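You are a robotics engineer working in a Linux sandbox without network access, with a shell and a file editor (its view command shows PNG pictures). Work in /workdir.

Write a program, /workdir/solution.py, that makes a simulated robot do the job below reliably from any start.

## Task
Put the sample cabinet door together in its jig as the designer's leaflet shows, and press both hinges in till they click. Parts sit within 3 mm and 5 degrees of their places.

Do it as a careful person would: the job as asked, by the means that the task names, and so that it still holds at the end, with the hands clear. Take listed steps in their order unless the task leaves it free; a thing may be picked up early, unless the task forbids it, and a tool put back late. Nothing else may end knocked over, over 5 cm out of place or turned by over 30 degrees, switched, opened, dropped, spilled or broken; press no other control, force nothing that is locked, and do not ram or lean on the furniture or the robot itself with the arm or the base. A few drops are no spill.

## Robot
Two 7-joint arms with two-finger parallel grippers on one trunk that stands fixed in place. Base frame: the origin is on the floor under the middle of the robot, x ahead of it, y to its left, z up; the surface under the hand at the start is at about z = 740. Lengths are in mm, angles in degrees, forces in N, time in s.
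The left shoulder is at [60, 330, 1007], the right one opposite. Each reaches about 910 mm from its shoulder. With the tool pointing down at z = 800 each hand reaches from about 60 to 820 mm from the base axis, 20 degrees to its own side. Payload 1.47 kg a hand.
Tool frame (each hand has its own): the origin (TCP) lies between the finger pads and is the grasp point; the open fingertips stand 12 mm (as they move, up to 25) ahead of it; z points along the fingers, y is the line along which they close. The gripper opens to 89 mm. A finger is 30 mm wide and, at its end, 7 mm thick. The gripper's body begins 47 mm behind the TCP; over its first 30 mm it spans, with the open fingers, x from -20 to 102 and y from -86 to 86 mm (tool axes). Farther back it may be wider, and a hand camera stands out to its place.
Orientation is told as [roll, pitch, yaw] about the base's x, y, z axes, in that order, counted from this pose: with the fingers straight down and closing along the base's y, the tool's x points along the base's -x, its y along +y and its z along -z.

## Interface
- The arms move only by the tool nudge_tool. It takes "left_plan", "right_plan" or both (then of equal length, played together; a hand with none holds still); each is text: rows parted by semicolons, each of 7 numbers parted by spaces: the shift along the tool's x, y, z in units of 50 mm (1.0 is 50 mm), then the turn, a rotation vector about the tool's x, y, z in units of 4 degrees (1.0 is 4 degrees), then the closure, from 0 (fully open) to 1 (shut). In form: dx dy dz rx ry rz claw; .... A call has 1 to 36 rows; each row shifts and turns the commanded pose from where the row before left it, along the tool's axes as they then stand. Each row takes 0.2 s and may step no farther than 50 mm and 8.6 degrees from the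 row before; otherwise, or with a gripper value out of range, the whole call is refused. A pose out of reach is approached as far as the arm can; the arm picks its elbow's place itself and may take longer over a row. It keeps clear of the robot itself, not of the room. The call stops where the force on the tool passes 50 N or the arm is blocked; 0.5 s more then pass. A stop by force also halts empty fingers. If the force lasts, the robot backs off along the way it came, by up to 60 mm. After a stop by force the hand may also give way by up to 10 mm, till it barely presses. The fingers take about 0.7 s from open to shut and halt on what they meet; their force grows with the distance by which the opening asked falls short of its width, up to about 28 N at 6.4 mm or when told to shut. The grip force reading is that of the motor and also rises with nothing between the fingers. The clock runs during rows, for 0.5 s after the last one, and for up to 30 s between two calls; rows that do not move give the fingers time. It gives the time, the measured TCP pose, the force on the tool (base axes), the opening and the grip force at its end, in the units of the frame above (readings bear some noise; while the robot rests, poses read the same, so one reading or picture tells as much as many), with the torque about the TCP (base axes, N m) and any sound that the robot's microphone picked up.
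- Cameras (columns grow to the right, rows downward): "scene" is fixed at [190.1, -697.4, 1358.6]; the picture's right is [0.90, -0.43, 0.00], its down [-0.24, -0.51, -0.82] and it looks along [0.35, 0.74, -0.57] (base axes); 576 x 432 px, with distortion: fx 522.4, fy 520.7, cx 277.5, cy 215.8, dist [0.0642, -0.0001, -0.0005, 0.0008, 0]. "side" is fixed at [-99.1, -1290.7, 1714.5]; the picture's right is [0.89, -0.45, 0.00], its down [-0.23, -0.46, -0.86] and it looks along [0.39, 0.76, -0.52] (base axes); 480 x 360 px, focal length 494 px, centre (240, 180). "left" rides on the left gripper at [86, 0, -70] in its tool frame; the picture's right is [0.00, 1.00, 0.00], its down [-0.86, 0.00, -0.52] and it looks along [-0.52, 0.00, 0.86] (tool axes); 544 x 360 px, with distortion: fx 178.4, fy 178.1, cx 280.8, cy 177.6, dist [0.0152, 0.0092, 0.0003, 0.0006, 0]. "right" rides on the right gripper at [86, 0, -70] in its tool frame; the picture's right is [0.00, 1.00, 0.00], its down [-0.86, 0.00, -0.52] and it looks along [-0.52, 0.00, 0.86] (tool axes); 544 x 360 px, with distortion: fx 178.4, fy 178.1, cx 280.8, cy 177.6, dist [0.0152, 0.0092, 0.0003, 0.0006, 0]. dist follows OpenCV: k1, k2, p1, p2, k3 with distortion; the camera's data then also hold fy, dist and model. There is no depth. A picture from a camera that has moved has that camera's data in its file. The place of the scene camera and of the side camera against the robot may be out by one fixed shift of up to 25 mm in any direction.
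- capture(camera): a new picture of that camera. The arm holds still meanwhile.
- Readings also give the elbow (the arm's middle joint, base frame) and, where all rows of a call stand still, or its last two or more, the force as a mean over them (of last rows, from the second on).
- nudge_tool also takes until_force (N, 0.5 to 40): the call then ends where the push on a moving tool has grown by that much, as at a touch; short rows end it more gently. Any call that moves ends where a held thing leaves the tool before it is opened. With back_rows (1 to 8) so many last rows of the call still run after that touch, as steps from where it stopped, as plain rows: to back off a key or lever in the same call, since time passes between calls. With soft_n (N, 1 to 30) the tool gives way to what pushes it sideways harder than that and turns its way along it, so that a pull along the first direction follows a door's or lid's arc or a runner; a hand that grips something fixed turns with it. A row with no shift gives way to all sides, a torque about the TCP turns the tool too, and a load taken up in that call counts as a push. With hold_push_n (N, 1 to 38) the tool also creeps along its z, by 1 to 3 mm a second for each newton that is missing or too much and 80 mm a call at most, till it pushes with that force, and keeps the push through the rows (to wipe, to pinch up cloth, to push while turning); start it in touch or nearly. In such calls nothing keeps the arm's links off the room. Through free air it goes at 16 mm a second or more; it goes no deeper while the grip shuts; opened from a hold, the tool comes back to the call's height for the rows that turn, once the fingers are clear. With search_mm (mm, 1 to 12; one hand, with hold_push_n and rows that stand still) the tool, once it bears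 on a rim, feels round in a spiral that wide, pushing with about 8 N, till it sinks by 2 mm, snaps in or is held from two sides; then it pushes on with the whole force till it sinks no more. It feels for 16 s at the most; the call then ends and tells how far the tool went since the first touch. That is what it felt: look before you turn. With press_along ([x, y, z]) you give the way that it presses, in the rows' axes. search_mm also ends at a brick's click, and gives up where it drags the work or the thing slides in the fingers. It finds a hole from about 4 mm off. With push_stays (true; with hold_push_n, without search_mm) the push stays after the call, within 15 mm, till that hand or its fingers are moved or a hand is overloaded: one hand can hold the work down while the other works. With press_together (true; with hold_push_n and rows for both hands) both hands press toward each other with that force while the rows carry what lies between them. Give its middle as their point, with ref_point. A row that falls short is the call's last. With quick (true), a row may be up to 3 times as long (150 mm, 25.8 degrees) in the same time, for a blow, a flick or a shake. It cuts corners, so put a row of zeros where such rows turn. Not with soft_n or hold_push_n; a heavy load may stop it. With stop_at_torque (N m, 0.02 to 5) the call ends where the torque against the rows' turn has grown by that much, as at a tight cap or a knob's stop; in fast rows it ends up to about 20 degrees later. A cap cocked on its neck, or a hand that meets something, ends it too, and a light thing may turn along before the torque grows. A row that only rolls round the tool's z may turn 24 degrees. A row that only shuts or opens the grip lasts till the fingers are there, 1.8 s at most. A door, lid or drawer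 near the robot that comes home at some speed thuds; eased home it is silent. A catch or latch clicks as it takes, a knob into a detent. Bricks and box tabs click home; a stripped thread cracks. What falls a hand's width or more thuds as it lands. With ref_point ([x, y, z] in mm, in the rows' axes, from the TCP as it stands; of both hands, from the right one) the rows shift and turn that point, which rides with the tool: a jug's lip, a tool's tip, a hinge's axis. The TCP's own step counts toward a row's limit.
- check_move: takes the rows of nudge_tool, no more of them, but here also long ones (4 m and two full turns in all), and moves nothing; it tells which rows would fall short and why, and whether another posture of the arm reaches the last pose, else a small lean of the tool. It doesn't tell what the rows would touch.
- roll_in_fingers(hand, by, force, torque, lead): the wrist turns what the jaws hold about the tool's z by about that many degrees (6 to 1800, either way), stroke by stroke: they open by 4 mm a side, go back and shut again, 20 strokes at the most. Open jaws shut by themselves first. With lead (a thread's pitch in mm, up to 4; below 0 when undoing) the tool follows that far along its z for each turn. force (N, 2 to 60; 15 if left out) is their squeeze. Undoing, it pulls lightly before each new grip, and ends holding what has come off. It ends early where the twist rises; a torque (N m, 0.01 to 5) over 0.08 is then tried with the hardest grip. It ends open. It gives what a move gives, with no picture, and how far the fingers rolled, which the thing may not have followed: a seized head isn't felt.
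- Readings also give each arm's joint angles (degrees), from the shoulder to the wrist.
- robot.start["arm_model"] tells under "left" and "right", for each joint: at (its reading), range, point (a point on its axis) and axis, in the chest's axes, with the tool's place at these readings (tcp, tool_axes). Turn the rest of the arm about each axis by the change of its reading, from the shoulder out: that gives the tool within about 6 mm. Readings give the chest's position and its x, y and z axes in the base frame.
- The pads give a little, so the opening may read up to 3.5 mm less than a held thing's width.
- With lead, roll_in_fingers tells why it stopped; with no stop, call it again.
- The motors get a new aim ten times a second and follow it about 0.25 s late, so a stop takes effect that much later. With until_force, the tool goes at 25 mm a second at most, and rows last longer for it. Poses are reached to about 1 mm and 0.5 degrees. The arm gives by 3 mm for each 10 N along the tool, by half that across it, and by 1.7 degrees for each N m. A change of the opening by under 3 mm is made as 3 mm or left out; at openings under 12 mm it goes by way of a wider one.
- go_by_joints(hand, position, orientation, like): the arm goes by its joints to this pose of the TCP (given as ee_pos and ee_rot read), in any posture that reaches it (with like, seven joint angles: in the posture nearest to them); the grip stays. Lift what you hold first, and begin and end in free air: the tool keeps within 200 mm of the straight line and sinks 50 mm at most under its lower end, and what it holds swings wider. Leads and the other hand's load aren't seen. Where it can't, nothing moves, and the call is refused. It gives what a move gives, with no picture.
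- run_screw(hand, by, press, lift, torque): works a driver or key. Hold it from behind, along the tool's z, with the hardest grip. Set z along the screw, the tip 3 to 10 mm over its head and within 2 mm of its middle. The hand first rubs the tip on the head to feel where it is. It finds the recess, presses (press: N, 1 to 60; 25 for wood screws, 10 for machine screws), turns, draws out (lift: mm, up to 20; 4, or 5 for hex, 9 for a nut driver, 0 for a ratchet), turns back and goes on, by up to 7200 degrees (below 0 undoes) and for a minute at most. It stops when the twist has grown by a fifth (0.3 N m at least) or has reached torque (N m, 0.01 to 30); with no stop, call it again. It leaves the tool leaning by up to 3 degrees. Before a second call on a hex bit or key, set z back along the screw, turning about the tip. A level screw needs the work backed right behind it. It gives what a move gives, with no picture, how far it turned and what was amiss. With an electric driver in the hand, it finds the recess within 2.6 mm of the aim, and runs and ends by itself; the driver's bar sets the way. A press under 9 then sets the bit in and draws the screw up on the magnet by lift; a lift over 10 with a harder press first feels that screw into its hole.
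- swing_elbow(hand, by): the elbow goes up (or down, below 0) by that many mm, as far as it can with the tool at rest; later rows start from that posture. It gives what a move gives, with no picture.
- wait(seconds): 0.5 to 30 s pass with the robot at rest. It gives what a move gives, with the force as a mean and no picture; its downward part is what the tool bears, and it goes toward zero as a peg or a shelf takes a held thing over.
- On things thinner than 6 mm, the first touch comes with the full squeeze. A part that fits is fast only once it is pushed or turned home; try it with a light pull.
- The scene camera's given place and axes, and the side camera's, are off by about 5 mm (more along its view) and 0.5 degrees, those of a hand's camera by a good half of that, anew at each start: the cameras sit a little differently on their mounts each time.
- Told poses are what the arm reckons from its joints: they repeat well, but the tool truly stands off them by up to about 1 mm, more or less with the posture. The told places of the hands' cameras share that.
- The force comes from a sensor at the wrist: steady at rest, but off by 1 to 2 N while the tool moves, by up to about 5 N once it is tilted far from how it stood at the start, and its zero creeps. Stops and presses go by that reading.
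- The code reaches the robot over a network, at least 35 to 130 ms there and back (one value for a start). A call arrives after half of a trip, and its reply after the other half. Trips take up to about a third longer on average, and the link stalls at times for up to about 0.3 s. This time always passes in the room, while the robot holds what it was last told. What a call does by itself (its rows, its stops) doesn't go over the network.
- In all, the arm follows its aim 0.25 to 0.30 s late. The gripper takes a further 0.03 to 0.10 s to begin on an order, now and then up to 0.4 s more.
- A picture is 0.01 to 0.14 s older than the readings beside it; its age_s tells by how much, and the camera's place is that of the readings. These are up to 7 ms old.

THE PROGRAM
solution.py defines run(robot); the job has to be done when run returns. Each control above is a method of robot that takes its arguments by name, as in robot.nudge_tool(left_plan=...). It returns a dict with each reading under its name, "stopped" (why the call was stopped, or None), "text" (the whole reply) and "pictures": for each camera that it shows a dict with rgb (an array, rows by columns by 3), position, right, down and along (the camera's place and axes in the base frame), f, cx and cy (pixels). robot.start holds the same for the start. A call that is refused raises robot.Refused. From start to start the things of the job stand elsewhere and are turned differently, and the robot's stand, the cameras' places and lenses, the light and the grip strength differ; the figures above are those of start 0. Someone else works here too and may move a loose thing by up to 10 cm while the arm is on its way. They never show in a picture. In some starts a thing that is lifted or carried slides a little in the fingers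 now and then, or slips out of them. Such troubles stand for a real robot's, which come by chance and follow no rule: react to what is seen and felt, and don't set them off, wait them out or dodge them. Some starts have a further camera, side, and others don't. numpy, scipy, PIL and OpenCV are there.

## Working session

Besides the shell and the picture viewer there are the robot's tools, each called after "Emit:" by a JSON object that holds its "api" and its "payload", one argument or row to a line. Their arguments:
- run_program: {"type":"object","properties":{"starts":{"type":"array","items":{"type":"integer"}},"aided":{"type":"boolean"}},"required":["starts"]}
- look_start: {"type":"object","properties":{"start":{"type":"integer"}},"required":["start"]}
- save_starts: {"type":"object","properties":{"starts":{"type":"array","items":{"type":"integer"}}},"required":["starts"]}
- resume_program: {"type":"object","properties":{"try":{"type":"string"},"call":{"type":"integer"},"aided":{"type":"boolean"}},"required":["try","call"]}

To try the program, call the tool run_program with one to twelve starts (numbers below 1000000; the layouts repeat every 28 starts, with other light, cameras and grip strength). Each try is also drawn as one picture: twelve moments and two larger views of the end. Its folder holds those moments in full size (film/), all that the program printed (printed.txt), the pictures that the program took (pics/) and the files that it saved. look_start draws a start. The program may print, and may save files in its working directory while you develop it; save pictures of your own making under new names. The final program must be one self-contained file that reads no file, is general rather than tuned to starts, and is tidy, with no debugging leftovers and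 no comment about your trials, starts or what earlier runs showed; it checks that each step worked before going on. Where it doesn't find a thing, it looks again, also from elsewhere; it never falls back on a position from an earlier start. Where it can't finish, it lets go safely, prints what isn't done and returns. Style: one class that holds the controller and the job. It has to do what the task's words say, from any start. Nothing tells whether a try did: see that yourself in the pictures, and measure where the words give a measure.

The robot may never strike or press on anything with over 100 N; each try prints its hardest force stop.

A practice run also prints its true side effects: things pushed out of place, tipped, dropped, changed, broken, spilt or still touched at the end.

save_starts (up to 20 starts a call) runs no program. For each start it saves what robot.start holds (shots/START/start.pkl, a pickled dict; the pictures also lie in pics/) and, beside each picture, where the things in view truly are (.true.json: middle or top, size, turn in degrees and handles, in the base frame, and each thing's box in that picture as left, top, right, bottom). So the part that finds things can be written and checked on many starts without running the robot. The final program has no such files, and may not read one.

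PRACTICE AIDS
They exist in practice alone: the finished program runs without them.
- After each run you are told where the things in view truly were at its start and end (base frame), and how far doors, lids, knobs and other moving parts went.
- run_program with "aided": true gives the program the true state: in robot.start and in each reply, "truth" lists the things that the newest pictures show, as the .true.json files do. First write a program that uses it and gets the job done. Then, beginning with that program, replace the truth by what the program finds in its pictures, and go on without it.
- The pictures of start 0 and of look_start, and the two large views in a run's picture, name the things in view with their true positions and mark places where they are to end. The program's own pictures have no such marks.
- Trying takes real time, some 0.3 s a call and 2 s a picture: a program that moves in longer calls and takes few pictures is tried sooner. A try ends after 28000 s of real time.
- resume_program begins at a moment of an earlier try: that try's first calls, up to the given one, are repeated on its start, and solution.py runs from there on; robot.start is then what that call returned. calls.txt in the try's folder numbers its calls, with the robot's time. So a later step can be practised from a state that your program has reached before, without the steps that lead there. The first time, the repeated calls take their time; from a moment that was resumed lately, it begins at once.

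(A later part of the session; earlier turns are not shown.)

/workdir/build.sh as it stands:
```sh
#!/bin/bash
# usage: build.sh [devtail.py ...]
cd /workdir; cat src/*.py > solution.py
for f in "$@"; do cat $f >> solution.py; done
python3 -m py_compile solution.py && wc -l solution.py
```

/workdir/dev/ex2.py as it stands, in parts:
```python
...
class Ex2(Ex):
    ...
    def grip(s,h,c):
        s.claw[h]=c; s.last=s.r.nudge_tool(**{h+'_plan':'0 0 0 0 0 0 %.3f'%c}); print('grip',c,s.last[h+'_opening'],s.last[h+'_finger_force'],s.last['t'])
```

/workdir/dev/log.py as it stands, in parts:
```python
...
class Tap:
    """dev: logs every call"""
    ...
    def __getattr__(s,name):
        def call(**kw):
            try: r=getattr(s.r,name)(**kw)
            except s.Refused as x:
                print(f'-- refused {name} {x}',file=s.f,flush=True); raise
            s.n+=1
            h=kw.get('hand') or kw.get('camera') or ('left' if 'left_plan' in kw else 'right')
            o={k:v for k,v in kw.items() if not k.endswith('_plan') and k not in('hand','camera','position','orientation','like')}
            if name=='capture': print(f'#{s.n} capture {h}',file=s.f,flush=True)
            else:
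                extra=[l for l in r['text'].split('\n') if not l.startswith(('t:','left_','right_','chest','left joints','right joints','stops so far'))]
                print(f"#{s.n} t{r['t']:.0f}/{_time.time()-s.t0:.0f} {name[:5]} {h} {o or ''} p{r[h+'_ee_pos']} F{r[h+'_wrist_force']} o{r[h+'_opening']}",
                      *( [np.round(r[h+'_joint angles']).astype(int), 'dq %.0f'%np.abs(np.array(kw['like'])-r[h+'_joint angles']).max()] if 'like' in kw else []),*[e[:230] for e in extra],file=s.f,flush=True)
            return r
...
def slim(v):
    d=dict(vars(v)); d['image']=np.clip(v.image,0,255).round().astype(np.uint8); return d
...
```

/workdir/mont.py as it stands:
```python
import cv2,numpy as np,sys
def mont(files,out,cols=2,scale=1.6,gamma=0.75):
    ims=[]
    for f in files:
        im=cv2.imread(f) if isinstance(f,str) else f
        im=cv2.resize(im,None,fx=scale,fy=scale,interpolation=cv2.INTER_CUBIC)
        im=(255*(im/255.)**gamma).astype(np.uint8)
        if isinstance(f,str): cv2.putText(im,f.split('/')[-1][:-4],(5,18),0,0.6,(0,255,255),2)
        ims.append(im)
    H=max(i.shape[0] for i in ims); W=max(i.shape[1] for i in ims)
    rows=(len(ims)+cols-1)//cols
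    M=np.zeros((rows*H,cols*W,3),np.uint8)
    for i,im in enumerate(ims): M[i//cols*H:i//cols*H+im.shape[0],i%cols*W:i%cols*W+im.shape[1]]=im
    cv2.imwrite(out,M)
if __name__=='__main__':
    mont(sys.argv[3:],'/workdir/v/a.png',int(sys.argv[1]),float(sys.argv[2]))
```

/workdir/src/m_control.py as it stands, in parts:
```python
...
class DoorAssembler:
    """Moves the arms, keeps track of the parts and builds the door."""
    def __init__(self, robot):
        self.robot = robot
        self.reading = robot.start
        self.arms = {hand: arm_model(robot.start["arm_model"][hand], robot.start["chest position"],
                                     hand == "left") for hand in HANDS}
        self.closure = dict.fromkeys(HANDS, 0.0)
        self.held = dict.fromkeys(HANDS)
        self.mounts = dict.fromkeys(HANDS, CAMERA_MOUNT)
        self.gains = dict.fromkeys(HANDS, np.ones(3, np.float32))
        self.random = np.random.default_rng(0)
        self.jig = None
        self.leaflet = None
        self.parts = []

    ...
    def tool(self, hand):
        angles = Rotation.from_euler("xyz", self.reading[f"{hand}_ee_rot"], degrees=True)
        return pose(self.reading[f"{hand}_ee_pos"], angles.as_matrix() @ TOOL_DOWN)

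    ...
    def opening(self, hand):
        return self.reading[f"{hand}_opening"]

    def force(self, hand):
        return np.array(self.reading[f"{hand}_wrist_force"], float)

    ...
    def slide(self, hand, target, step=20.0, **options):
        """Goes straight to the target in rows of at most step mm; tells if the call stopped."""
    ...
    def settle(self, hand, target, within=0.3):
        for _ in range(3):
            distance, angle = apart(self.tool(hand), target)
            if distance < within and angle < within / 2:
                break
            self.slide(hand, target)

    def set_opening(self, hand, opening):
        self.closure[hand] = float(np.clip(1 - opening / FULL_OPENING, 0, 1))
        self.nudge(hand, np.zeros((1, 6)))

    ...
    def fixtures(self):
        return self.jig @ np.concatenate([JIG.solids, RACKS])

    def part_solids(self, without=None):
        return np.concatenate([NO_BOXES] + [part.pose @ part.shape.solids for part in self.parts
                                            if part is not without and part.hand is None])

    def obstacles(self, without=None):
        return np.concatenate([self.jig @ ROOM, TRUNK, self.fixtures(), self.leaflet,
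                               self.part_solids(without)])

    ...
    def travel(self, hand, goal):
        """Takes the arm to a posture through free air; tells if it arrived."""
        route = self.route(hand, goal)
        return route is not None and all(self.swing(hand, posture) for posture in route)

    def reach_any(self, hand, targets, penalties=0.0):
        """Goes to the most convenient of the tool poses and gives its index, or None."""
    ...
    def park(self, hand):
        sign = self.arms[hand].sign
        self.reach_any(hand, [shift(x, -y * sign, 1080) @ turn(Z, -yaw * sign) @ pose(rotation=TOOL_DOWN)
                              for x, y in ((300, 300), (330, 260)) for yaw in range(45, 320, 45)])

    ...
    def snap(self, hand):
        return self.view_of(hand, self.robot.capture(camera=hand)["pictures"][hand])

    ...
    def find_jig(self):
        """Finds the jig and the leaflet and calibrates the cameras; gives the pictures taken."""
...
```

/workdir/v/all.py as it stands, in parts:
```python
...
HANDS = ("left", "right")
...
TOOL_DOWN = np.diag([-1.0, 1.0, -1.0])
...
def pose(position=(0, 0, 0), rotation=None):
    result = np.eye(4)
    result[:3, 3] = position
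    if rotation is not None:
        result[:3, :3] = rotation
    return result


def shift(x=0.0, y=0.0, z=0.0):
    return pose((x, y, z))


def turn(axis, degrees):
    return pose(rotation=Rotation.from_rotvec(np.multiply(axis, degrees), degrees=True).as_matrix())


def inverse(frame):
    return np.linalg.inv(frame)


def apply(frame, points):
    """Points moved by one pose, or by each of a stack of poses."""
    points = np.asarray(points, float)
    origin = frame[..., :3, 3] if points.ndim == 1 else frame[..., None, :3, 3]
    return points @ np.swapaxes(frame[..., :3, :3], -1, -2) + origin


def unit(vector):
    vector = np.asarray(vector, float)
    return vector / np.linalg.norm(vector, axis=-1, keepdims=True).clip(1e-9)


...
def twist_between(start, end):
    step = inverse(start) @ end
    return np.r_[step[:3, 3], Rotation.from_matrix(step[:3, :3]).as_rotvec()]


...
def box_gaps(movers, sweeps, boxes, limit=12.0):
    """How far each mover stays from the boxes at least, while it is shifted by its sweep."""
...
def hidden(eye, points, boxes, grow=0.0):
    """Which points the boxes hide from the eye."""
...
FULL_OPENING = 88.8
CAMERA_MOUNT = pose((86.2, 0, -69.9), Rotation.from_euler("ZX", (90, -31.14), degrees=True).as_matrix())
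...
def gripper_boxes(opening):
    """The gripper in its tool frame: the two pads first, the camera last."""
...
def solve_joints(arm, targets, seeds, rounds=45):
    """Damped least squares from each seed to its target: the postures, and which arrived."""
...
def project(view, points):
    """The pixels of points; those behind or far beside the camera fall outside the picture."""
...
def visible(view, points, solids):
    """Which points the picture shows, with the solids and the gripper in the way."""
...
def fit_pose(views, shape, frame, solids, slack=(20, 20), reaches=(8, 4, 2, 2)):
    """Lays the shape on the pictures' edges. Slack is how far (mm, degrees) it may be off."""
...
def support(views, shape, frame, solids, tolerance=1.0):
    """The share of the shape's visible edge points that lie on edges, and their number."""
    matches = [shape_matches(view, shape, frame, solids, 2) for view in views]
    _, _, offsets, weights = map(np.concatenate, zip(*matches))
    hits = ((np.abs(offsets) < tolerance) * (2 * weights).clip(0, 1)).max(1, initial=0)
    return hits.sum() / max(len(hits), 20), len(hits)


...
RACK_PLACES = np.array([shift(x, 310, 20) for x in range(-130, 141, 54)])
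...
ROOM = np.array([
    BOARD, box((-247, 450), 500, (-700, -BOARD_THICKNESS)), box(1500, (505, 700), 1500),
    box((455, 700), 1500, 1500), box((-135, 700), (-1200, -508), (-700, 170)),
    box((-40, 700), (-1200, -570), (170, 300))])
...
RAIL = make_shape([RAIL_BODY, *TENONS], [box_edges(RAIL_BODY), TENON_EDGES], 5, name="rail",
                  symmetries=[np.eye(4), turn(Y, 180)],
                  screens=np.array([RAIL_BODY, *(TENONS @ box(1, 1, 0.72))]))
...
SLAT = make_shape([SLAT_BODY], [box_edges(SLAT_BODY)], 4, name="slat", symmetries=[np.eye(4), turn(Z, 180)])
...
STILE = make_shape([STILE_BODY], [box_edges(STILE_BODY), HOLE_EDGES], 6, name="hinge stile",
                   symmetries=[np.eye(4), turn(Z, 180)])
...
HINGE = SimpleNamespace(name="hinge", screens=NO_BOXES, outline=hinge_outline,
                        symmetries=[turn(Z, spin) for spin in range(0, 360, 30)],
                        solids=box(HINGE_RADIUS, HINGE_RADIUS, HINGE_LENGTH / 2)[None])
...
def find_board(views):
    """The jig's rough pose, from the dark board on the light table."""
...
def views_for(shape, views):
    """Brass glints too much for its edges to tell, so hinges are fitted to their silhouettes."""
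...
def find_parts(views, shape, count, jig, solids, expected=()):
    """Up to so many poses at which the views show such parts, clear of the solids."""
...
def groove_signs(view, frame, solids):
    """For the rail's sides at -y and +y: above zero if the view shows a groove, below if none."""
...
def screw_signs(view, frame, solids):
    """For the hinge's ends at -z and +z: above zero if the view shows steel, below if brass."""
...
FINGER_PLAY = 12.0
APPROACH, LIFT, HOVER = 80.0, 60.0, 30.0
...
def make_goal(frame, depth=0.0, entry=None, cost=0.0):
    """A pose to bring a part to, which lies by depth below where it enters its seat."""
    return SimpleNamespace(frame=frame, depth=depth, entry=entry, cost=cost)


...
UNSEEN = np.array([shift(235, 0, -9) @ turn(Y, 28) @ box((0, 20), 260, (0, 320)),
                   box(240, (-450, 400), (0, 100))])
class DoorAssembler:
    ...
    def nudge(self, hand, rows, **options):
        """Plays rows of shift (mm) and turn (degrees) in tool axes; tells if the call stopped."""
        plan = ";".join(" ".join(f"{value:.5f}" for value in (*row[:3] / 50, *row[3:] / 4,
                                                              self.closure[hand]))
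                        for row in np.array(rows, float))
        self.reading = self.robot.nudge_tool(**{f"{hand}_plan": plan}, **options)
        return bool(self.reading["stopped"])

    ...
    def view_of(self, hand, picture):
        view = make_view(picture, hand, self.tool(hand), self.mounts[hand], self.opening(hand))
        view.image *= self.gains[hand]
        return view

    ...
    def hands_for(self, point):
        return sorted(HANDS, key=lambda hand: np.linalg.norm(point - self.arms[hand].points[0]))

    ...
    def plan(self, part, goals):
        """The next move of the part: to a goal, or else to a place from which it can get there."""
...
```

```bash
cd /workdir; cat > src/o_handle.py <<'E'

    # ---- keeping track of the parts

    def screens(self, without=None):
        return np.concatenate([self.jig @ ROOM[:2], self.fixtures(), self.leaflet, self.part_solids(without)])

    def look_from(self, points, direction, spread=25, hands=None):
        """A close picture that shows the points from about that direction, or None."""
        middle, screens = np.mean(points, 0), self.screens()
        sights = unit(unit(direction) + np.radians(spread) * self.random.uniform(-1, 1, (24, 3)))
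        eyes = middle + sights * self.random.uniform(140, 230, (24, 1))
        eyes = [eye for eye in eyes if eye[2] > middle[2] + 30
                and hidden(eye, points, screens, -0.5).mean() < 0.35]
        for hand in hands or self.hands_for(middle) if eyes else ():
            outward = unit(np.cross(middle - self.arms[hand].points[0], Z))
            turns = [turn(outward, lean) @ turn(Z, yaw) @ pose(rotation=TOOL_DOWN) @ pose(-CAMERA_MOUNT[:3, 3])
                     for lean in (0, 20, 40) for yaw in range(0, 360, 30)]
            tools = np.array([pose(eye) @ lean for eye in eyes for lean in turns])
            local = apply(inverse(tools), points)
            flat = apply(inverse(CAMERA_MOUNT), local.reshape(-1, 3))
            shown = ((np.abs(flat[:, :2]) < flat[:, 2:] * (1.2, 0.85)).all(1)
                     & ~hidden(CAMERA_MOUNT[:3, 3], local.reshape(-1, 3), gripper_boxes(FULL_OPENING)[:-2], 2))
            tools = tools[shown.reshape(len(tools), -1).all(1)]
            tools = tools[box_gaps(tools[:, None] @ gripper_boxes(FULL_OPENING), 0, self.obstacles(), 16.0).min(1) > 15]
            if len(tools):
                offsets = apply(tools, CAMERA_MOUNT[:3, 3]) - middle
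                self.take_turn(hand)
                self.set_opening(hand, FULL_OPENING)
                if self.reach_any(hand, tools, np.linalg.norm(offsets, axis=1) / 30
                                  + 5 * np.linalg.norm(unit(offsets) - unit(direction), axis=1)) is not None:
                    return self.snap(hand)
        return None

    def take_turn(self, hand):
        """Clears the other arm away before this one works."""
        if self.working not in (None, hand):
            self.park(self.working)
        self.working = hand

    def refit(self, part, views, slack, reaches=(4, 3, 2, 2)):
        """The part's pose as the views show it, and how well they bear it out."""
        views, screens = views_for(part.shape, views), self.screens(without=part)
        frame = fit_pose(views, part.shape, part.pose, screens, slack, reaches)
        return frame, support(views, part.shape, frame, screens, 1.5)[0]

    def check_grip(self, part, views):
        """Measures how the part sits in the fingers; tells if the pictures show it there."""
        shape, screens = part.shape, self.screens()
        views = views_for(shape, views)
        closing = np.abs(part.grip[1, :3])
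        slack = (0.4 + 5 * (1 - closing), 0.3 + 6 * closing)
        starts = [shift(x, 0, z) @ turn(Y, angle) @ part.grip for x, z, angle in (
            (0, 0, 0), (5, 0, 0), (-5, 0, 0), (0, 6, 0), (0, 0, 8), (0, 0, -8))]
        fits = [fit_pose(views, shape, views[-1].tool @ start, screens, slack, (8, 5, 3, 2)) for start in starts]
        scores = [support(views, shape, fit, screens)[0] for fit in fits]
        part.grip = inverse(views[-1].tool) @ fits[np.argmax(np.add(scores, 0.03 * np.eye(len(fits))[0]))]
        return max(scores)

    # ---- handling

    def holding(self, hand, width):
        return width - 5 < self.opening(hand) < width + 2.5

    def go_near(self, hand, target, joints):
        """Travels to the target in the posture that is nearest to these joints."""
        joints, arrived = solve_joints(self.arms[hand], target[None], joints[None])
        return arrived[0] and self.travel(hand, joints[0])

    def pick(self, plan):
        """Takes hold of the part and lifts it; tells if that worked."""
        hand, part, views = plan.hand, plan.part, []
        self.take_turn(hand)
        self.set_opening(hand, plan.opening)
        if not self.go_near(hand, plan.grasp @ shift(z=-APPROACH), plan.pick_joints):
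            return False
        grasp = plan.grasp
        for back in (APPROACH, 40):
            self.settle(hand, grasp @ shift(z=-back), 1.0)
            views.append(self.snap(hand))
            frame, score = self.refit(part, views, (2, 2.5))
            yaw = (part.pose[:3, :3] @ twist_between(part.pose, frame)[3:])[2]
            self.note("pick", back, score, frame[:3, 3] - part.pose[:3, 3], np.degrees(twist_between(part.pose, frame)[3:]), view=views[-1], part=part, frame=frame)
            if score < 0.4:
                return False
            grasp = pose(frame[:3, 3]) @ turn(Z, np.degrees(yaw)) @ pose(-part.pose[:3, 3]) @ plan.grasp
        self.slide(hand, grasp, 4, until_force=8)
        self.set_opening(hand, 0)
        if not self.holding(hand, plan.width):
            return False
        part.hand, part.grip, self.held[hand] = hand, plan.grip, part
        self.slide(hand, shift(z=LIFT) @ self.tool(hand), 8)
        return self.holding(hand, plan.width)

    def let_go(self, plan):
        hand, part = plan.hand, plan.part
        part.pose = self.tool(hand) @ part.grip
        self.set_opening(hand, plan.width + FINGER_PLAY)
        part.hand = self.held[hand] = None
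        self.slide(hand, shift(z=plan.goal.depth + HOVER) @ self.tool(hand), 15)

    def hover(self, plan):
        hand, part, goal = plan.hand, plan.part, plan.goal
        if not self.go_near(hand, shift(z=goal.depth + HOVER) @ goal.frame @ inverse(part.grip), plan.place_joints):
            return False
        for height in (HOVER, 8):
            self.settle(hand, shift(z=goal.depth + height) @ goal.frame @ inverse(part.grip))
            view = self.snap(hand)
            score = self.check_grip(part, [view])
            twist = twist_between(inverse(plan.grip), inverse(part.grip))
            self.note("grip", height, score, twist[:3], np.degrees(twist[3:]), view=view, part=part, frame=view.tool @ part.grip)
        return True
E
python3 - <<'E'
p='/workdir/src/m_control.py'; s=open(p).read()
s=s.replace('''        self.jig = None
''','''        self.working = None
        self.jig = None
''')
open(p,'w').write(s)
s=open('/workdir/dev/log.py').read()
s+='''
def _canvas(v,s=2):
    return cv2.resize(np.clip(v.image[...,::-1]*1.1,0,255).astype(np.uint8),None,fx=s,fy=s,interpolation=cv2.INTER_CUBIC)
def _note(self,*a,view=None,part=None,frame=None,shapes=(),say=False):
    t=' '.join(('%.2f'%x if isinstance(x,(float,np.floating)) else str(x)) for x in a)
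    print('   >',t,file=self.robot.f,flush=True)
    if say: print(t)
    if view is not None:
        im=_canvas(view)
        for sh,T in list(shapes)+([(part.shape,frame)] if part is not None else []):
            p,_=sh.outline(apply(inverse(T),view.camera[:3,3])); p=apply(T,p)
            for q in (project(view,p[visible(view,p,np.concatenate([self.screens(part),T@sh.screens]))])+.5)*2-.5:
                cv2.circle(im,(int(round(q[0])),int(round(q[1]))),1,(0,0,255),-1)
        cv2.putText(im,t[:70],(5,20),0,.6,(0,255,255),2); cv2.imwrite('n%03d_%s.jpg'%(self.robot.n,a[0]),im)
        pickle.dump((slim(view),None if part is None else (part.shape.name,frame),self.screens(part)),open('n%03d_%s.pkl'%(self.robot.n,a[0]),'wb'))
DoorAssembler.note=_note
'''
s=s.replace("F{r[h+'_wrist_force']} o","F{r[h+'_wrist_force']} M{r[h+'_moment']} o")
open('/workdir/dev/log.py','w').write(s)
E
cat > dev/ex3.py <<'E'
def find_kit(A,V):
    for shape,n,exp in ((STILE,1,()),(SLAT,6,A.jig@RACK_PLACES),(RAIL,3,()),(HINGE,2,())):
        for f in find_parts(V,shape,n,A.jig,A.screens(),exp):
            A.parts.append(SimpleNamespace(shape=shape,pose=f,hand=None,grip=None))
def run(robot):
    A=DoorAssembler(Tap(robot)); V=A.find_jig(); find_kit(A,V); J=A.jig
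    of=lambda sh:[p for p in A.parts if p.shape is sh]
    for r in of(RAIL):
        r.g=np.zeros(2)
        for side in (-1,1):
            pts=apply(r.pose,[(x,side*23,z) for x in (-5,5) for z in (-30,0,30)])
            v=A.look_from(pts,side*r.pose[:3,1]+Z)
            if v is None: A.note('noview',say=True); continue
            f,sc=A.refit(r,[v],(1.5,1.5)); g=groove_signs(v,f,A.screens(r)); r.g+=g
            A.note('groove',side,sc,g,view=v,part=r,frame=f,say=True)
    for h in of(HINGE):
        for end in (-1,1):
            pts=apply(h.pose,[(x,y,end*17) for x in (-3,3) for y in (-3,3)])
            v=A.look_from(pts,end*h.pose[:3,2]+.8*Z)
            if v is None: A.note('noview',say=True); continue
            f,sc=A.refit(h,[v],(1.5,3)); g=screw_signs(v,f,A.screens(h))
            A.note('screw',end,sc,g,view=v,part=h,frame=f,say=True)
    free=[177.5,-177.5]
    for r in of(RAIL):
        if r.g.min()>0: fr=[J@shift(0,0,98.5)@turn(Z,a) for a in (0,180)]
        else:
            if r.g[0]>r.g[1]: r.pose=r.pose@turn(Z,180)
            fr=[J@shift(0,y,98.5)@turn(Z,180*(y>0)) for y in free]
        goals=[make_goal(f@s,18,apply(f,(0,0,-53.5))) for f in fr for s in RAIL.symmetries]
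        for k in range(2):
            p=A.plan(r,goals); A.note('plan',p.hand,p.cost,p.opening,p.goal.entry,say=True)
            if not A.pick(p): print('pick failed'); return
            if not A.hover(p): print('hover failed'); return
            T=p.goal.frame@inverse(r.grip)
            A.slide(p.hand,shift(z=-2)@T,1,until_force=5)
            A.note('down',apply(inverse(p.goal.frame),apply(A.tool(p.hand)@r.grip,(0,0,0))),A.force(p.hand),say=True)
            A.let_go(p); v=A.snap(p.hand); f,sc=A.refit(r,[v],(2,2)); r.pose=f
            A.note('placed',sc,twist_between(p.goal.frame,f)*[1,1,1,57,57,57],view=v,part=r,frame=f,say=True)
            if p.goal.entry is not None: break
        y=apply(inverse(J),p.goal.frame[:3,3])[1]; free=[q for q in free if abs(q-y)>9]
    A.park(A.working)
E
./build.sh dev/log.py dev/ex3.py
```

```text
1563 solution.py
```

Emit:
{"api": "run_program", "payload": {
  "starts": [0],
  "aided": true
}}

```text
start 0: the program ran to its end; ended at 230 s after 159 calls; force stops 1, the hardest at 56 N; side effects: none; picture: runs/011_start0/film.png
truly, at the start (base frame, mm): end rail middle [760.0, -153.0, 760.0], turned 153.0 degrees; middle rail middle [749.0, -63.0, 760.0], turned 85.0 degrees; end rail middle [570.0, -304.0, 760.0], turned -171.0 degrees; beadboard slat middle [485.0, 330.0, 769.0], turned -90.0 degrees; beadboard slat middle [593.0, 330.0, 769.0], turned -90.0 degrees; beadboard slat middle [755.0, 330.0, 769.0], turned -90.0 degrees; beadboard slat middle [539.0, 330.0, 769.0], turned -90.0 degrees; beadboard slat middle [647.0, 330.0, 769.0], turned -90.0 degrees; beadboard slat middle [701.0, 330.0, 769.0], turned -90.0 degrees; hinge stile middle [480.0, -7.0, 771.0], turned -99.0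 degrees; barrel hinge middle [677.0, -102.0, 756.0], turned -145.0 degrees; barrel hinge middle [662.0, -266.0, 756.0], turned 55.0 degrees; knob stile middle [600.0, 20.0, 771.0], turned -90.0 degrees; door kit board middle [625.0, 20.0, 756.0], turned -90.0 degrees
truly, at the end (base frame, mm): end rail middle [593.0, -64.0, 816.0], turned 146.0 degrees; middle rail middle [611.0, 30.0, 821.0], turned -91.0 degrees; end rail middle [645.0, -53.0, 773.0], turned -3.0 degrees; beadboard slat middle [464.0, 315.0, 769.0], turned -91.0 degrees; beadboard slat middle [572.0, 313.0, 769.0], turned -91.0 degrees; beadboard slat middle [734.0, 311.0, 769.0], turned -91.0 degrees; beadboard slat middle [518.0, 314.0, 769.0], turned -91.0 degrees; beadboard slat middle [626.0, 313.0, 769.0], turned -91.0 degrees; beadboard slat middle [680.0, 312.0, 769.0], turned -91.0 degrees; hinge stile middle [455.0, -22.0, 771.0], turned -100.0 degrees; barrel hinge middle [675.0, -193.0, 756.0], turned 107.0 degrees; barrel hinge middle [635.0, -281.0, 756.0], turned 118.0 degrees
truly, parts that move: drink can ring pull turns from 0 (shut) to 100 (open) degrees: -0 at the start, -0 to -0 on the way, -0 at the end
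groove -1 0.91 [0.02 0.  ]
groove 1 0.94 [0.   1.66]
groove -1 0.96 [0.01 0.  ]
groove 1 0.83 [0.   1.79]
groove -1 0.90 [1.65 0.  ]
groove 1 0.81 [0.   1.37]
screw -1 0.88 [0.95 0.  ]
screw 1 0.88 [0.   1.09]
screw -1 0.75 [0.53 0.  ]
noview
plan right 2.79 57.00 [614.93  19.55 793.8 ]
down [-0.73  0.34 -0.4 ] [ 0.9 -0.4  3.7]
placed 0.78 [-0.09  0.26 -0.86 -0.01 -0.26 -0.96]
plan right 3.33 69.31 [614.93  19.55 793.8 ]
down [0.1  0.12 0.62] [-1.   0.5  4.6]
placed 0.88 [ 0.53  0.02  0.53 -0.13  0.24  0.87]
plan right 2.25 57.00 [614.93  19.55 793.8 ]
down [0.61 0.2  2.8 ] [0.1 0.9 0.9]
placed 0.09 [ 0.06 -0.43  2.9   0.2  -0.51  0.09]
```

```bash
cd /workdir; R=runs/011_start0; ls $R | head -70 | tr '\n' ' '; grep -v "go_by\|capture" $R/trace.txt | sed -n '30,75p' | cut -c1-190; python3 mont.py 3 0.6 $R/n*groove.jpg $R/n*screw.jpg
```

```text
calls.txt film film.png n034_groove.jpg n034_groove.pkl n038_groove.jpg n038_groove.pkl n042_groove.jpg n042_groove.pkl n046_groove.jpg n046_groove.pkl n051_groove.jpg n051_groove.pkl n055_groove.jpg n055_groove.pkl n059_screw.jpg n059_screw.pkl n064_screw.jpg n064_screw.pkl n068_screw.jpg n068_screw.pkl n072_pick.jpg n072_pick.pkl n074_pick.jpg n074_pick.pkl n084_grip.jpg n084_grip.pkl n088_grip.jpg n088_grip.pkl n092_placed.jpg n092_placed.pkl n100_pick.jpg n100_pick.pkl n103_pick.jpg n103_pick.pkl n115_grip.jpg n115_grip.pkl n119_grip.jpg n119_grip.pkl n123_placed.jpg n123_placed.pkl n131_pick.jpg n131_pick.pkl n134_pick.jpg n134_pick.pkl n146_grip.jpg n146_grip.pkl n150_grip.jpg n150_grip.pkl n154_placed.jpg n154_placed.pkl pics printed.txt solution.py trace.txt #83 t118/98 nudge right  p[594.3, 19.3, 894.5] F[0.2, 0.7, 0.6] M[-0.02, 0.22, -0.1] o45.1
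   > grip 30.00 0.75 [ 0.47 -0.02 -0.46] [ 0.1  -0.05  0.06]
#85 t120/100 nudge right  p[594.9, 19.5, 872.0] F[0.3, 0.8, 0.8] M[-0.04, 0.25, -0.12] o45.1
#86 t120/100 nudge right  p[595.3, 19.4, 873.7] F[0.3, 0.8, 0.6] M[-0.04, 0.22, -0.11] o45.1
#87 t121/101 nudge right  p[594.2, 20.0, 873.3] F[0.2, 0.7, 0.7] M[-0.04, 0.23, -0.11] o45.1
   > grip 8 0.80 [ 0.28  0.   -0.44] [ 0.17 -0.23  0.05]
#89 t128/108 nudge right {'until_force': 5} p[593.7, 20.0, 846.3] F[0.9, -0.4, 3.7] M[-0.06, 0.14, -0.15] o45.1
   > down [-0.73  0.34 -0.4 ] [ 0.9 -0.4  3.7]
#90 t129/109 nudge right  p[593.4, 19.8, 845.0] F[0.3, 0.9, 1.2] M[-0.05, 0.21, -0.13] o57.3
#91 t130/110 nudge right  p[593.2, 20.1, 893.7] F[0.3, 0.8, 1.3] M[-0.04, 0.22, -0.12] o57.3
   > placed 0.78 [-0.09  0.26 -0.86 -0.01 -0.26 -0.96]
   > plan right 3.33 69.31 [614.93  19.55 793.8 ]
#93 t134/115 nudge right  p[593.3, 20.2, 893.4] F[0.3, 0.9, 1.5] M[-0.04, 0.24, -0.13] o69.1
   > pick 80.00 0.91 [0.16 0.3  0.19] [-0.12 -0.36 -0.12]
#101 t146/123 nudge right  p[752.4, -160.9, 815.6] F[-0.5, 0.0, 0.3] M[-0.01, -0.05, -0.01] o69.1
#102 t147/123 nudge right  p[753.1, -162.1, 816.6] F[-0.4, -0.1, 0.4] M[0.0, -0.05, -0.02] o69.1
   > pick 40 0.93 [0.05 0.37 0.02] [-0.06 -0.19  0.17]
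#104 t150/125 nudge right {'until_force': 8} p[757.6, -156.1, 777.8] F[-0.4, -0.1, 0.5] M[0.0, -0.04, -0.01] o69.1
#105 t152/127 nudge right  p[757.8, -156.2, 778.2] F[-0.1, 0.0, 1.3] M[0.05, -0.17, -0.03] o45.1
#106 t154/130 nudge right  p[756.8, -155.9, 837.8] F[-0.4, -0.1, -0.6] M[0.01, -0.06, -0.01] o45.1
#112 t163/140 nudge right  p[596.6, 19.4, 900.0] F[0.2, 1.1, 0.7] M[-0.03, 0.23, -0.16] o45.1
#113 t164/141 nudge right  p[598.0, 19.7, 898.7] F[0.1, 1.2, 0.9] M[-0.03, 0.26, -0.18] o45.1
#114 t165/142 nudge right  p[596.7, 19.2, 899.1] F[0.0, 0.9, 0.4] M[-0.01, 0.2, -0.14] o45.1
   > grip 30.00 0.81 [-0.46  0.04 -1.1 ] [ 0.04 -0.1  -0.04]
#116 t166/144 nudge right  p[596.5, 19.5, 877.4] F[0.1, 1.1, 0.7] M[-0.03, 0.23, -0.16] o45.1
#117 t167/145 nudge right  p[595.5, 19.8, 877.1] F[0.2, 1.1, 0.6] M[-0.02, 0.21, -0.16] o45.1
#118 t168/146 nudge right  p[596.4, 19.5, 877.0] F[0.0, 1.2, 0.8] M[-0.03, 0.24, -0.17] o45.1
   > grip 8 0.83 [-0.5   0.05 -0.73] [ 0.1   0.37 -0.03]
#120 t175/153 nudge right {'until_force': 5} p[596.6, 19.4, 850.5] F[-1.0, 0.5, 4.6] M[-0.1, 0.3, -0.14] o45.1
   > down [0.1  0.12 0.62] [-1.   0.5  4.6]
#121 t176/154 nudge right  p[596.6, 19.3, 850.4] F[0.1, 1.2, 1.5] M[-0.03, 0.25, -0.17] o57.3
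#122 t178/155 nudge right  p[596.6, 19.8, 897.3] F[-0.1, 1.0, 1.3] M[-0.03, 0.22, -0.15] o57.3
   > placed 0.88 [ 0.53  0.02  0.53 -0.13  0.24  0.87]
   > plan right 2.25 57.00 [614.93  19.55 793.8 ]
#124 t179/157 nudge right  p[596.6, 19.8, 896.8] F[-0.2, 1.0, 1.5] M[-0.02, 0.24, -0.15] o57.3
   > pick 80.00 0.57 [1.32 0.21 1.2 ] [ 2.62 -1.34  0.08]
#132 t190/164 nudge right  p[731.2, -61.0, 818.5] F[0.0, 0.2, 0.6] M[-0.02, 0.02, 0.0] o57.3
#133 t192/165 nudge right  p[730.5, -61.4, 816.9] F[0.0, 0.1, 0.5] M[-0.01, 0.01, 0.0] o57.3
   > pick 40 0.55 [1.77 0.09 1.2 ] [ 2.6  -1.35 -0.18]
#135 t195/167 nudge right {'until_force': 8} p[736.2, -61.8, 776.8] F[-0.2, -0.1, 0.5] M[0.03, 0.0, -0.01] o57.3
#136 t196/170 nudge right  p[736.3, -61.7, 777.7] F[0.0, 0.2, 0.3] M[-0.02, -0.01, -0.02] o45.1
#137 t198/172 nudge right  p[736.7, -61.5, 839.0] F[-0.3, -0.1, -0.3] M[0.04, -0.02, 0.0] o45.1
#143 t208/185 nudge right  p[598.5, 17.6, 916.9] F[5.5, -0.3, 29.6] M[-1.54, 1.48, 0.25] o45.1
#144 t209/187 nudge right  p[598.4, 16.6, 916.6] F[2.0, -5.4, 43.2] M[-2.29, 2.09, 0.27] o45.1
#145 t210/189 nudge right  p[597.5, 17.1, 914.6] F[-0.3, 1.6, 0.6] M[-0.01, 0.22, -0.22] o45.1 stopped in row 1 (right hand): the force on the tool passed its limit at 56 N (the readings are
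   > grip 30.00 0.88 [ 4.53 -0.06 -1.24] [-0.03 -0.5   0.1 ]
```

View /workdir/v/a.png

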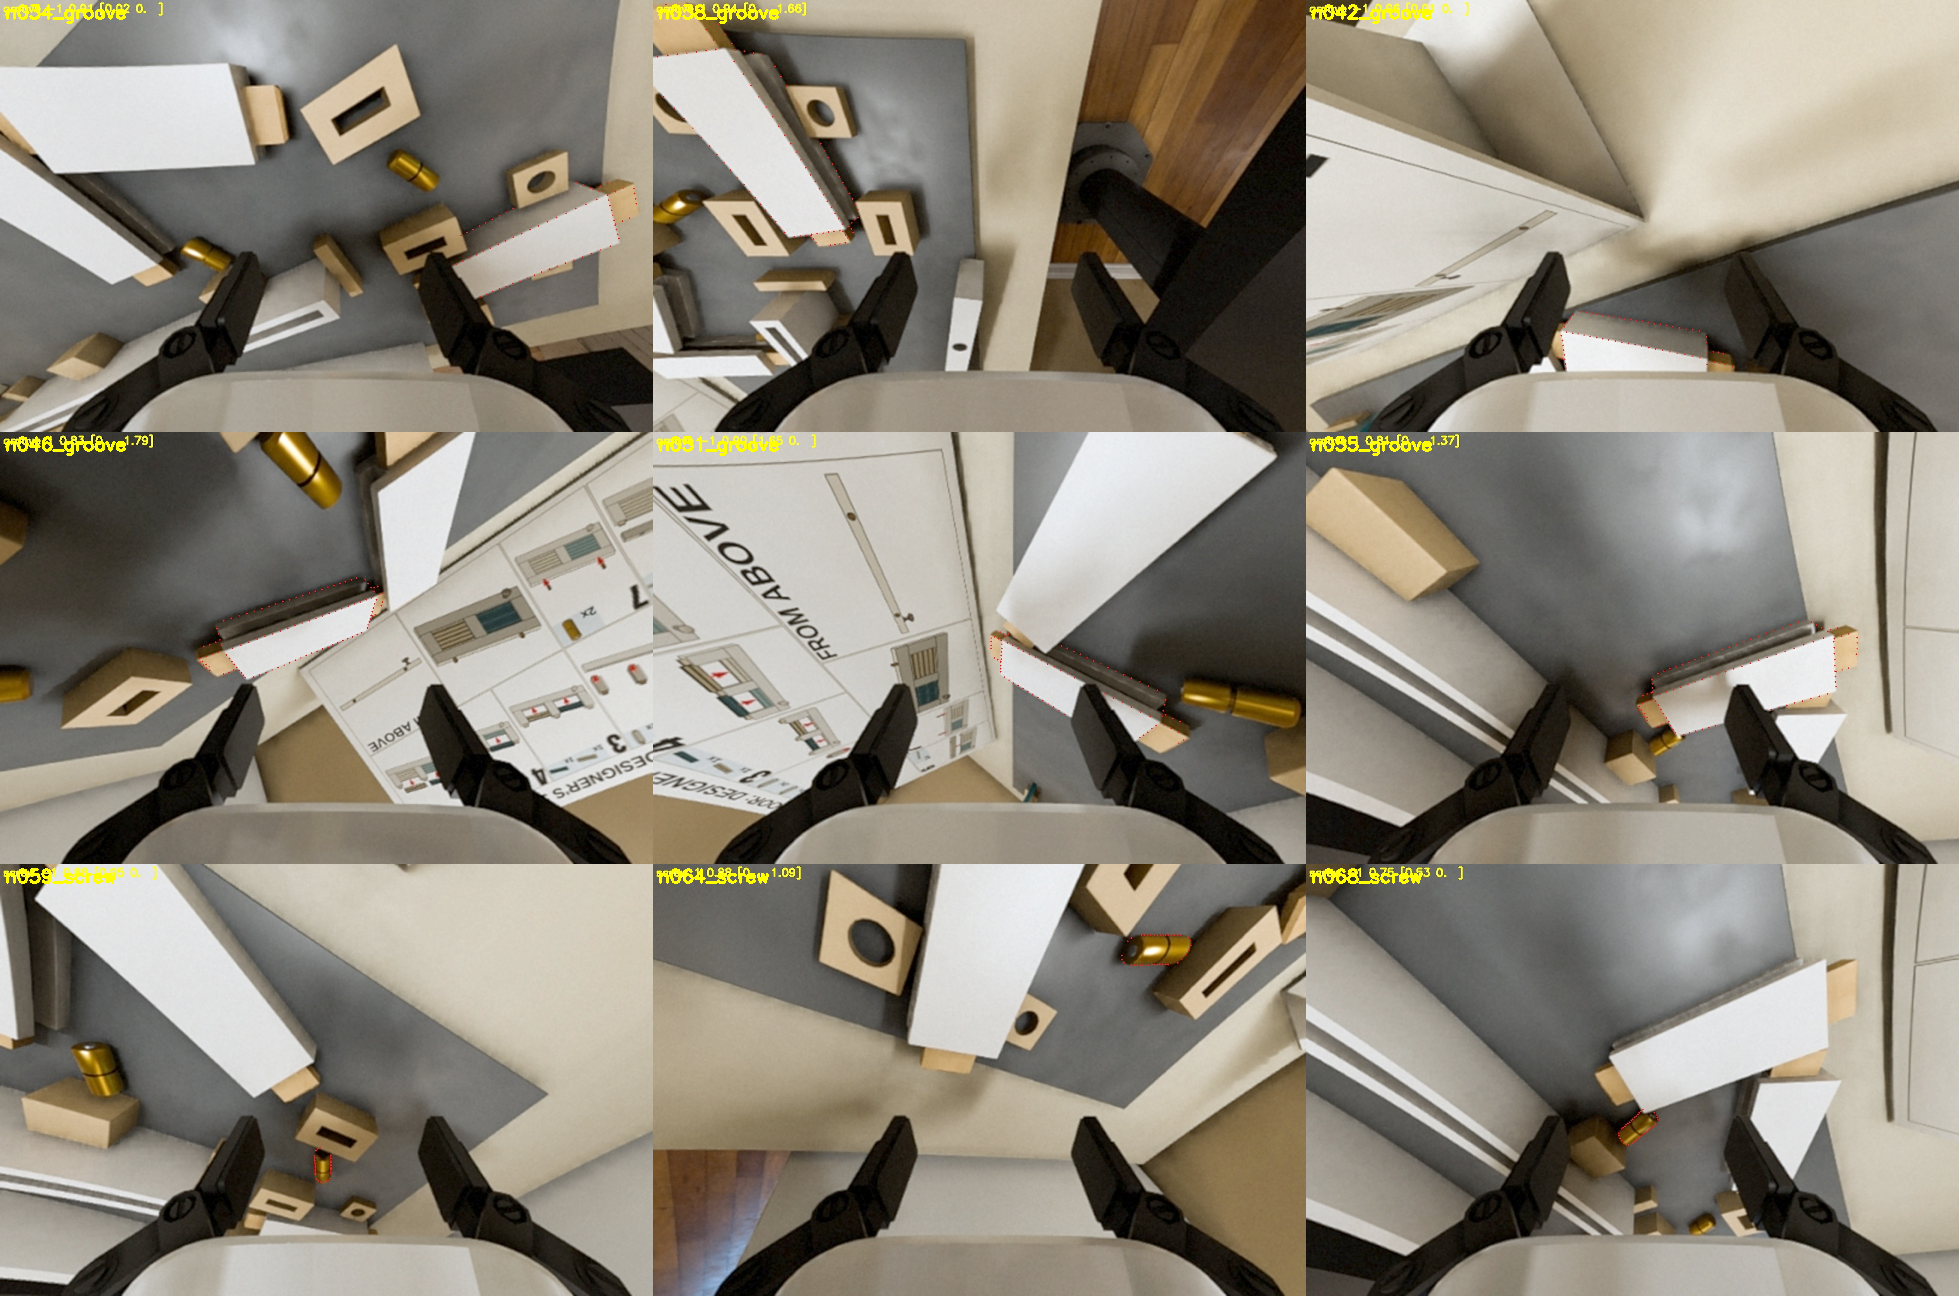

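```bash
cd /workdir; R=runs/011_start0; python3 mont.py 3 0.55 $R/n074_pick.jpg $R/n088_grip.jpg $R/n092_placed.jpg $R/n115_grip.jpg $R/n119_grip.jpg $R/n123_placed.jpg; grep "^#1[01][0-9] \|^#9[0-9] " $R/trace.txt | cut -c1-170 | sed -n '5,9p;15,21p'
```

```text
#94 t135/116 go_by right  p[593.8, 19.8, 952.7] F[0.3, 0.9, 1.5] M[-0.05, 0.24, -0.13] o69.1 [  39   17    4  117 -111   44  135] dq 0
#95 t138/117 go_by right  p[664.4, -67.8, 953.3] F[0.5, 0.8, 1.2] M[0.0, 0.2, -0.13] o69.1 [ 32  24   3 104 -82  49 136] dq 1
#96 t139/118 go_by right  p[696.1, -139.3, 934.4] F[0.6, 0.4, 0.9] M[0.0, 0.15, -0.08] o69.1 [ 24  30   4  92 -54  54 138] dq 1
#97 t141/119 go_by right  p[712.3, -172.9, 916.0] F[0.3, 0.2, 0.6] M[-0.02, 0.07, -0.02] o69.1 [ 16  36   4  79 -26  59 141] dq 1
#98 t142/120 go_by right  p[738.1, -174.6, 924.8] F[-0.2, -0.2, 0.2] M[0.03, -0.01, -0.01] o69.1 [  9  42   4  67   3  63 142] dq 1
#104 t150/125 nudge right {'until_force': 8} p[757.6, -156.1, 777.8] F[-0.4, -0.1, 0.5] M[0.0, -0.04, -0.01] o69.1
#105 t152/127 nudge right  p[757.8, -156.2, 778.2] F[-0.1, 0.0, 1.3] M[0.05, -0.17, -0.03] o45.1
#106 t154/130 nudge right  p[756.8, -155.9, 837.8] F[-0.4, -0.1, -0.6] M[0.01, -0.06, -0.01] o45.1
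#107 t156/132 go_by right  p[744.4, 31.1, 880.7] F[-0.3, 0.2, 0.1] M[-0.06, 0.0, -0.02] o45.1 [27 48 -1 73 22 31 98] dq 1
#108 t158/134 go_by right  p[693.6, 144.3, 933.8] F[-0.4, 0.3, 0.4] M[-0.11, 0.07, -0.07] o45.1 [44 43 -6 83 40  6 53] dq 0
#109 t160/136 go_by right  p[620.8, 178.1, 978.4] F[-0.2, 0.4, 0.7] M[-0.12, 0.15, -0.08] o45.1 [ 61  39 -11  92  57 -19  10] dq 2
#110 t161/138 go_by right  p[528.0, 144.5, 1012.3] F[-0.1, 0.9, 0.7] M[-0.07, 0.21, -0.12] o45.1 [ 75  35 -13 101  75 -45 -36] dq 1
```

View /workdir/v/a.png

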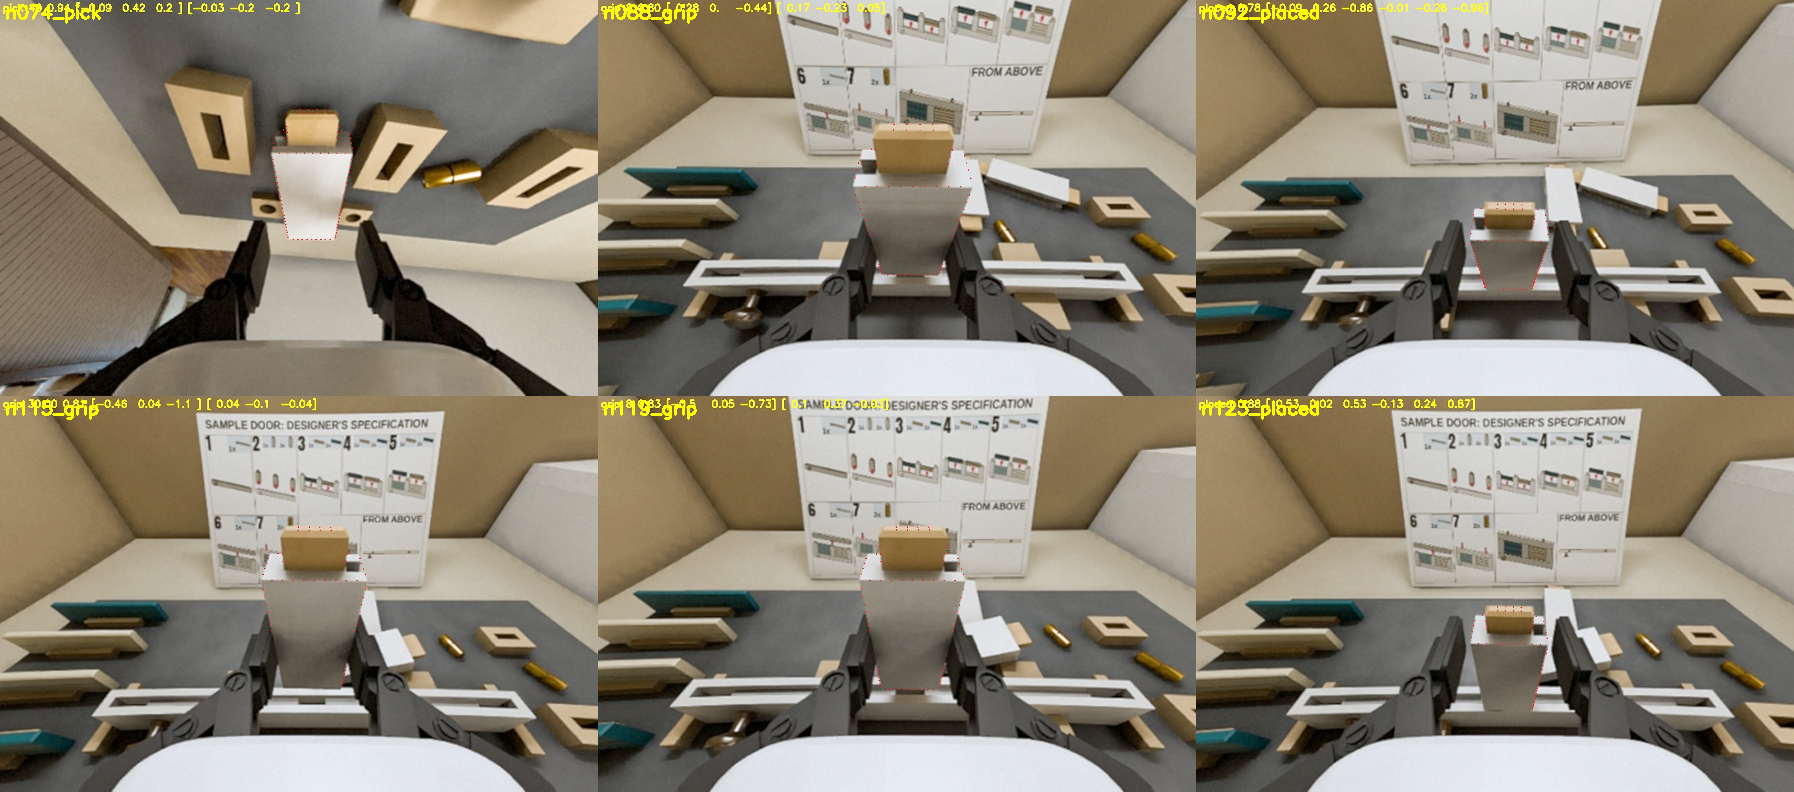

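```bash
cd /workdir; cat > dev/ex4.py <<'E'
def run(robot):
    A=DoorAssembler(Tap(robot)); h='left'
    V=[A.view_of(h,robot.start['pictures'][h]) for h in HANDS]; A.jig=find_board(V); A.leaflet=A.jig@UNSEEN
    A.park('right')
    T=shift(615,109,950)@turn(Z,90)@pose(rotation=TOOL_DOWN)
    A.reach_any(h,[T]); cmd=T.copy()
    def show(tag):
        m=A.tool(h); w=twist_between(cmd,m); R=cmd[:3,:3]
        print(tag,'cmd',(cmd[:3,3]-T[:3,3]).round(1),'err',(R@w[:3]).round(1),np.degrees(R@w[3:]).round(2),file=A.robot.f); L.append(np.r_[R@w[:3],np.degrees(R@w[3:])])
    def mv(d,n=1,**o):
        nonlocal cmd
        d=np.array(d,float); loc=cmd[:3,:3].T@d
        A.nudge(h,[np.r_[loc/n,0,0,0]]*n,**o); cmd=pose(d)@cmd; show(str(d))
    L=[]; show('start')
    for d in [(0,0,0),(0,0,0),(0,0,-10),(0,0,-10),(0,0,0),(.5,0,0),(.5,0,0),(.5,0,0),(.5,0,0),(.5,0,0),(-.5,0,0),(-.5,0,0),(-.5,0,0),(-.5,0,0),(-.5,0,0),(0,0,3),(0,0,-3),(0,0,3),(0,0,-3),(0,0,-3),(0,0,-3),(0,0,-3),(1,0,6),(0,0,-6),(1,0,6),(0,0,-6),(-2,0,6),(0,0,-6),(0,1,0),(0,1,0),(0,-1,0),(0,-1,0)]: mv(d)
    mv((0,0,-10),10); mv((0,0,-10),10); mv((0,0,20),10); mv((0,0,-10),10,until_force=5)
    A.reading=A.robot.wait(seconds=2); show('wait')
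E
./build.sh dev/log.py dev/ex4.py
```

```text
1539 solution.py
```

Emit:
{"api": "run_program", "payload": {
  "starts": [0],
  "aided": true
}}

```text
start 0: the program ran to its end; ended at 47 s after 40 calls; force stops 0; side effects: none; picture: runs/012_start0/film.png
truly, at the start (base frame, mm): end rail middle [760.0, -153.0, 760.0], turned 153.0 degrees; middle rail middle [749.0, -63.0, 760.0], turned 85.0 degrees; end rail middle [570.0, -304.0, 760.0], turned -171.0 degrees; beadboard slat middle [485.0, 330.0, 769.0], turned -90.0 degrees; beadboard slat middle [593.0, 330.0, 769.0], turned -90.0 degrees; beadboard slat middle [755.0, 330.0, 769.0], turned -90.0 degrees; beadboard slat middle [539.0, 330.0, 769.0], turned -90.0 degrees; beadboard slat middle [647.0, 330.0, 769.0], turned -90.0 degrees; beadboard slat middle [701.0, 330.0, 769.0], turned -90.0 degrees; hinge stile middle [480.0, -7.0, 771.0], turned -99.0 degrees; barrel hinge middle [677.0, -102.0, 756.0], turned -145.0 degrees; barrel hinge middle [662.0, -266.0, 756.0], turned 55.0 degrees; knob stile middle [600.0, 20.0, 771.0], turned -90.0 degrees; door kit board middle [625.0, 20.0, 756.0], turned -90.0 degrees
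truly, at the end (base frame, mm): end rail middle [760.0, -153.0, 760.0], turned 153.0 degrees; middle rail middle [749.0, -63.0, 760.0], turned 85.0 degrees; end rail middle [570.0, -304.0, 760.0], turned -171.0 degrees; beadboard slat middle [485.0, 330.0, 769.0], turned -90.0 degrees; beadboard slat middle [593.0, 330.0, 769.0], turned -90.0 degrees; beadboard slat middle [755.0, 330.0, 769.0], turned -90.0 degrees; beadboard slat middle [539.0, 330.0, 769.0], turned -90.0 degrees; beadboard slat middle [647.0, 330.0, 769.0], turned -90.0 degrees; beadboard slat middle [701.0, 330.0, 769.0], turned -90.0 degrees; hinge stile middle [480.0, -7.0, 771.0], turned -99.0 degrees; barrel hinge middle [677.0, -102.0, 756.0], turned -145.0 degrees; barrel hinge middle [662.0, -266.0, 756.0], turned 55.0 degrees; knob stile middle [600.0, 20.0, 771.0], turned -90.0 degrees; door kit board middle [625.0, 20.0, 756.0], turned -90.0 degrees; door leaflet middle [943.0, 3.0, 873.0], turned -89.0 degrees
```

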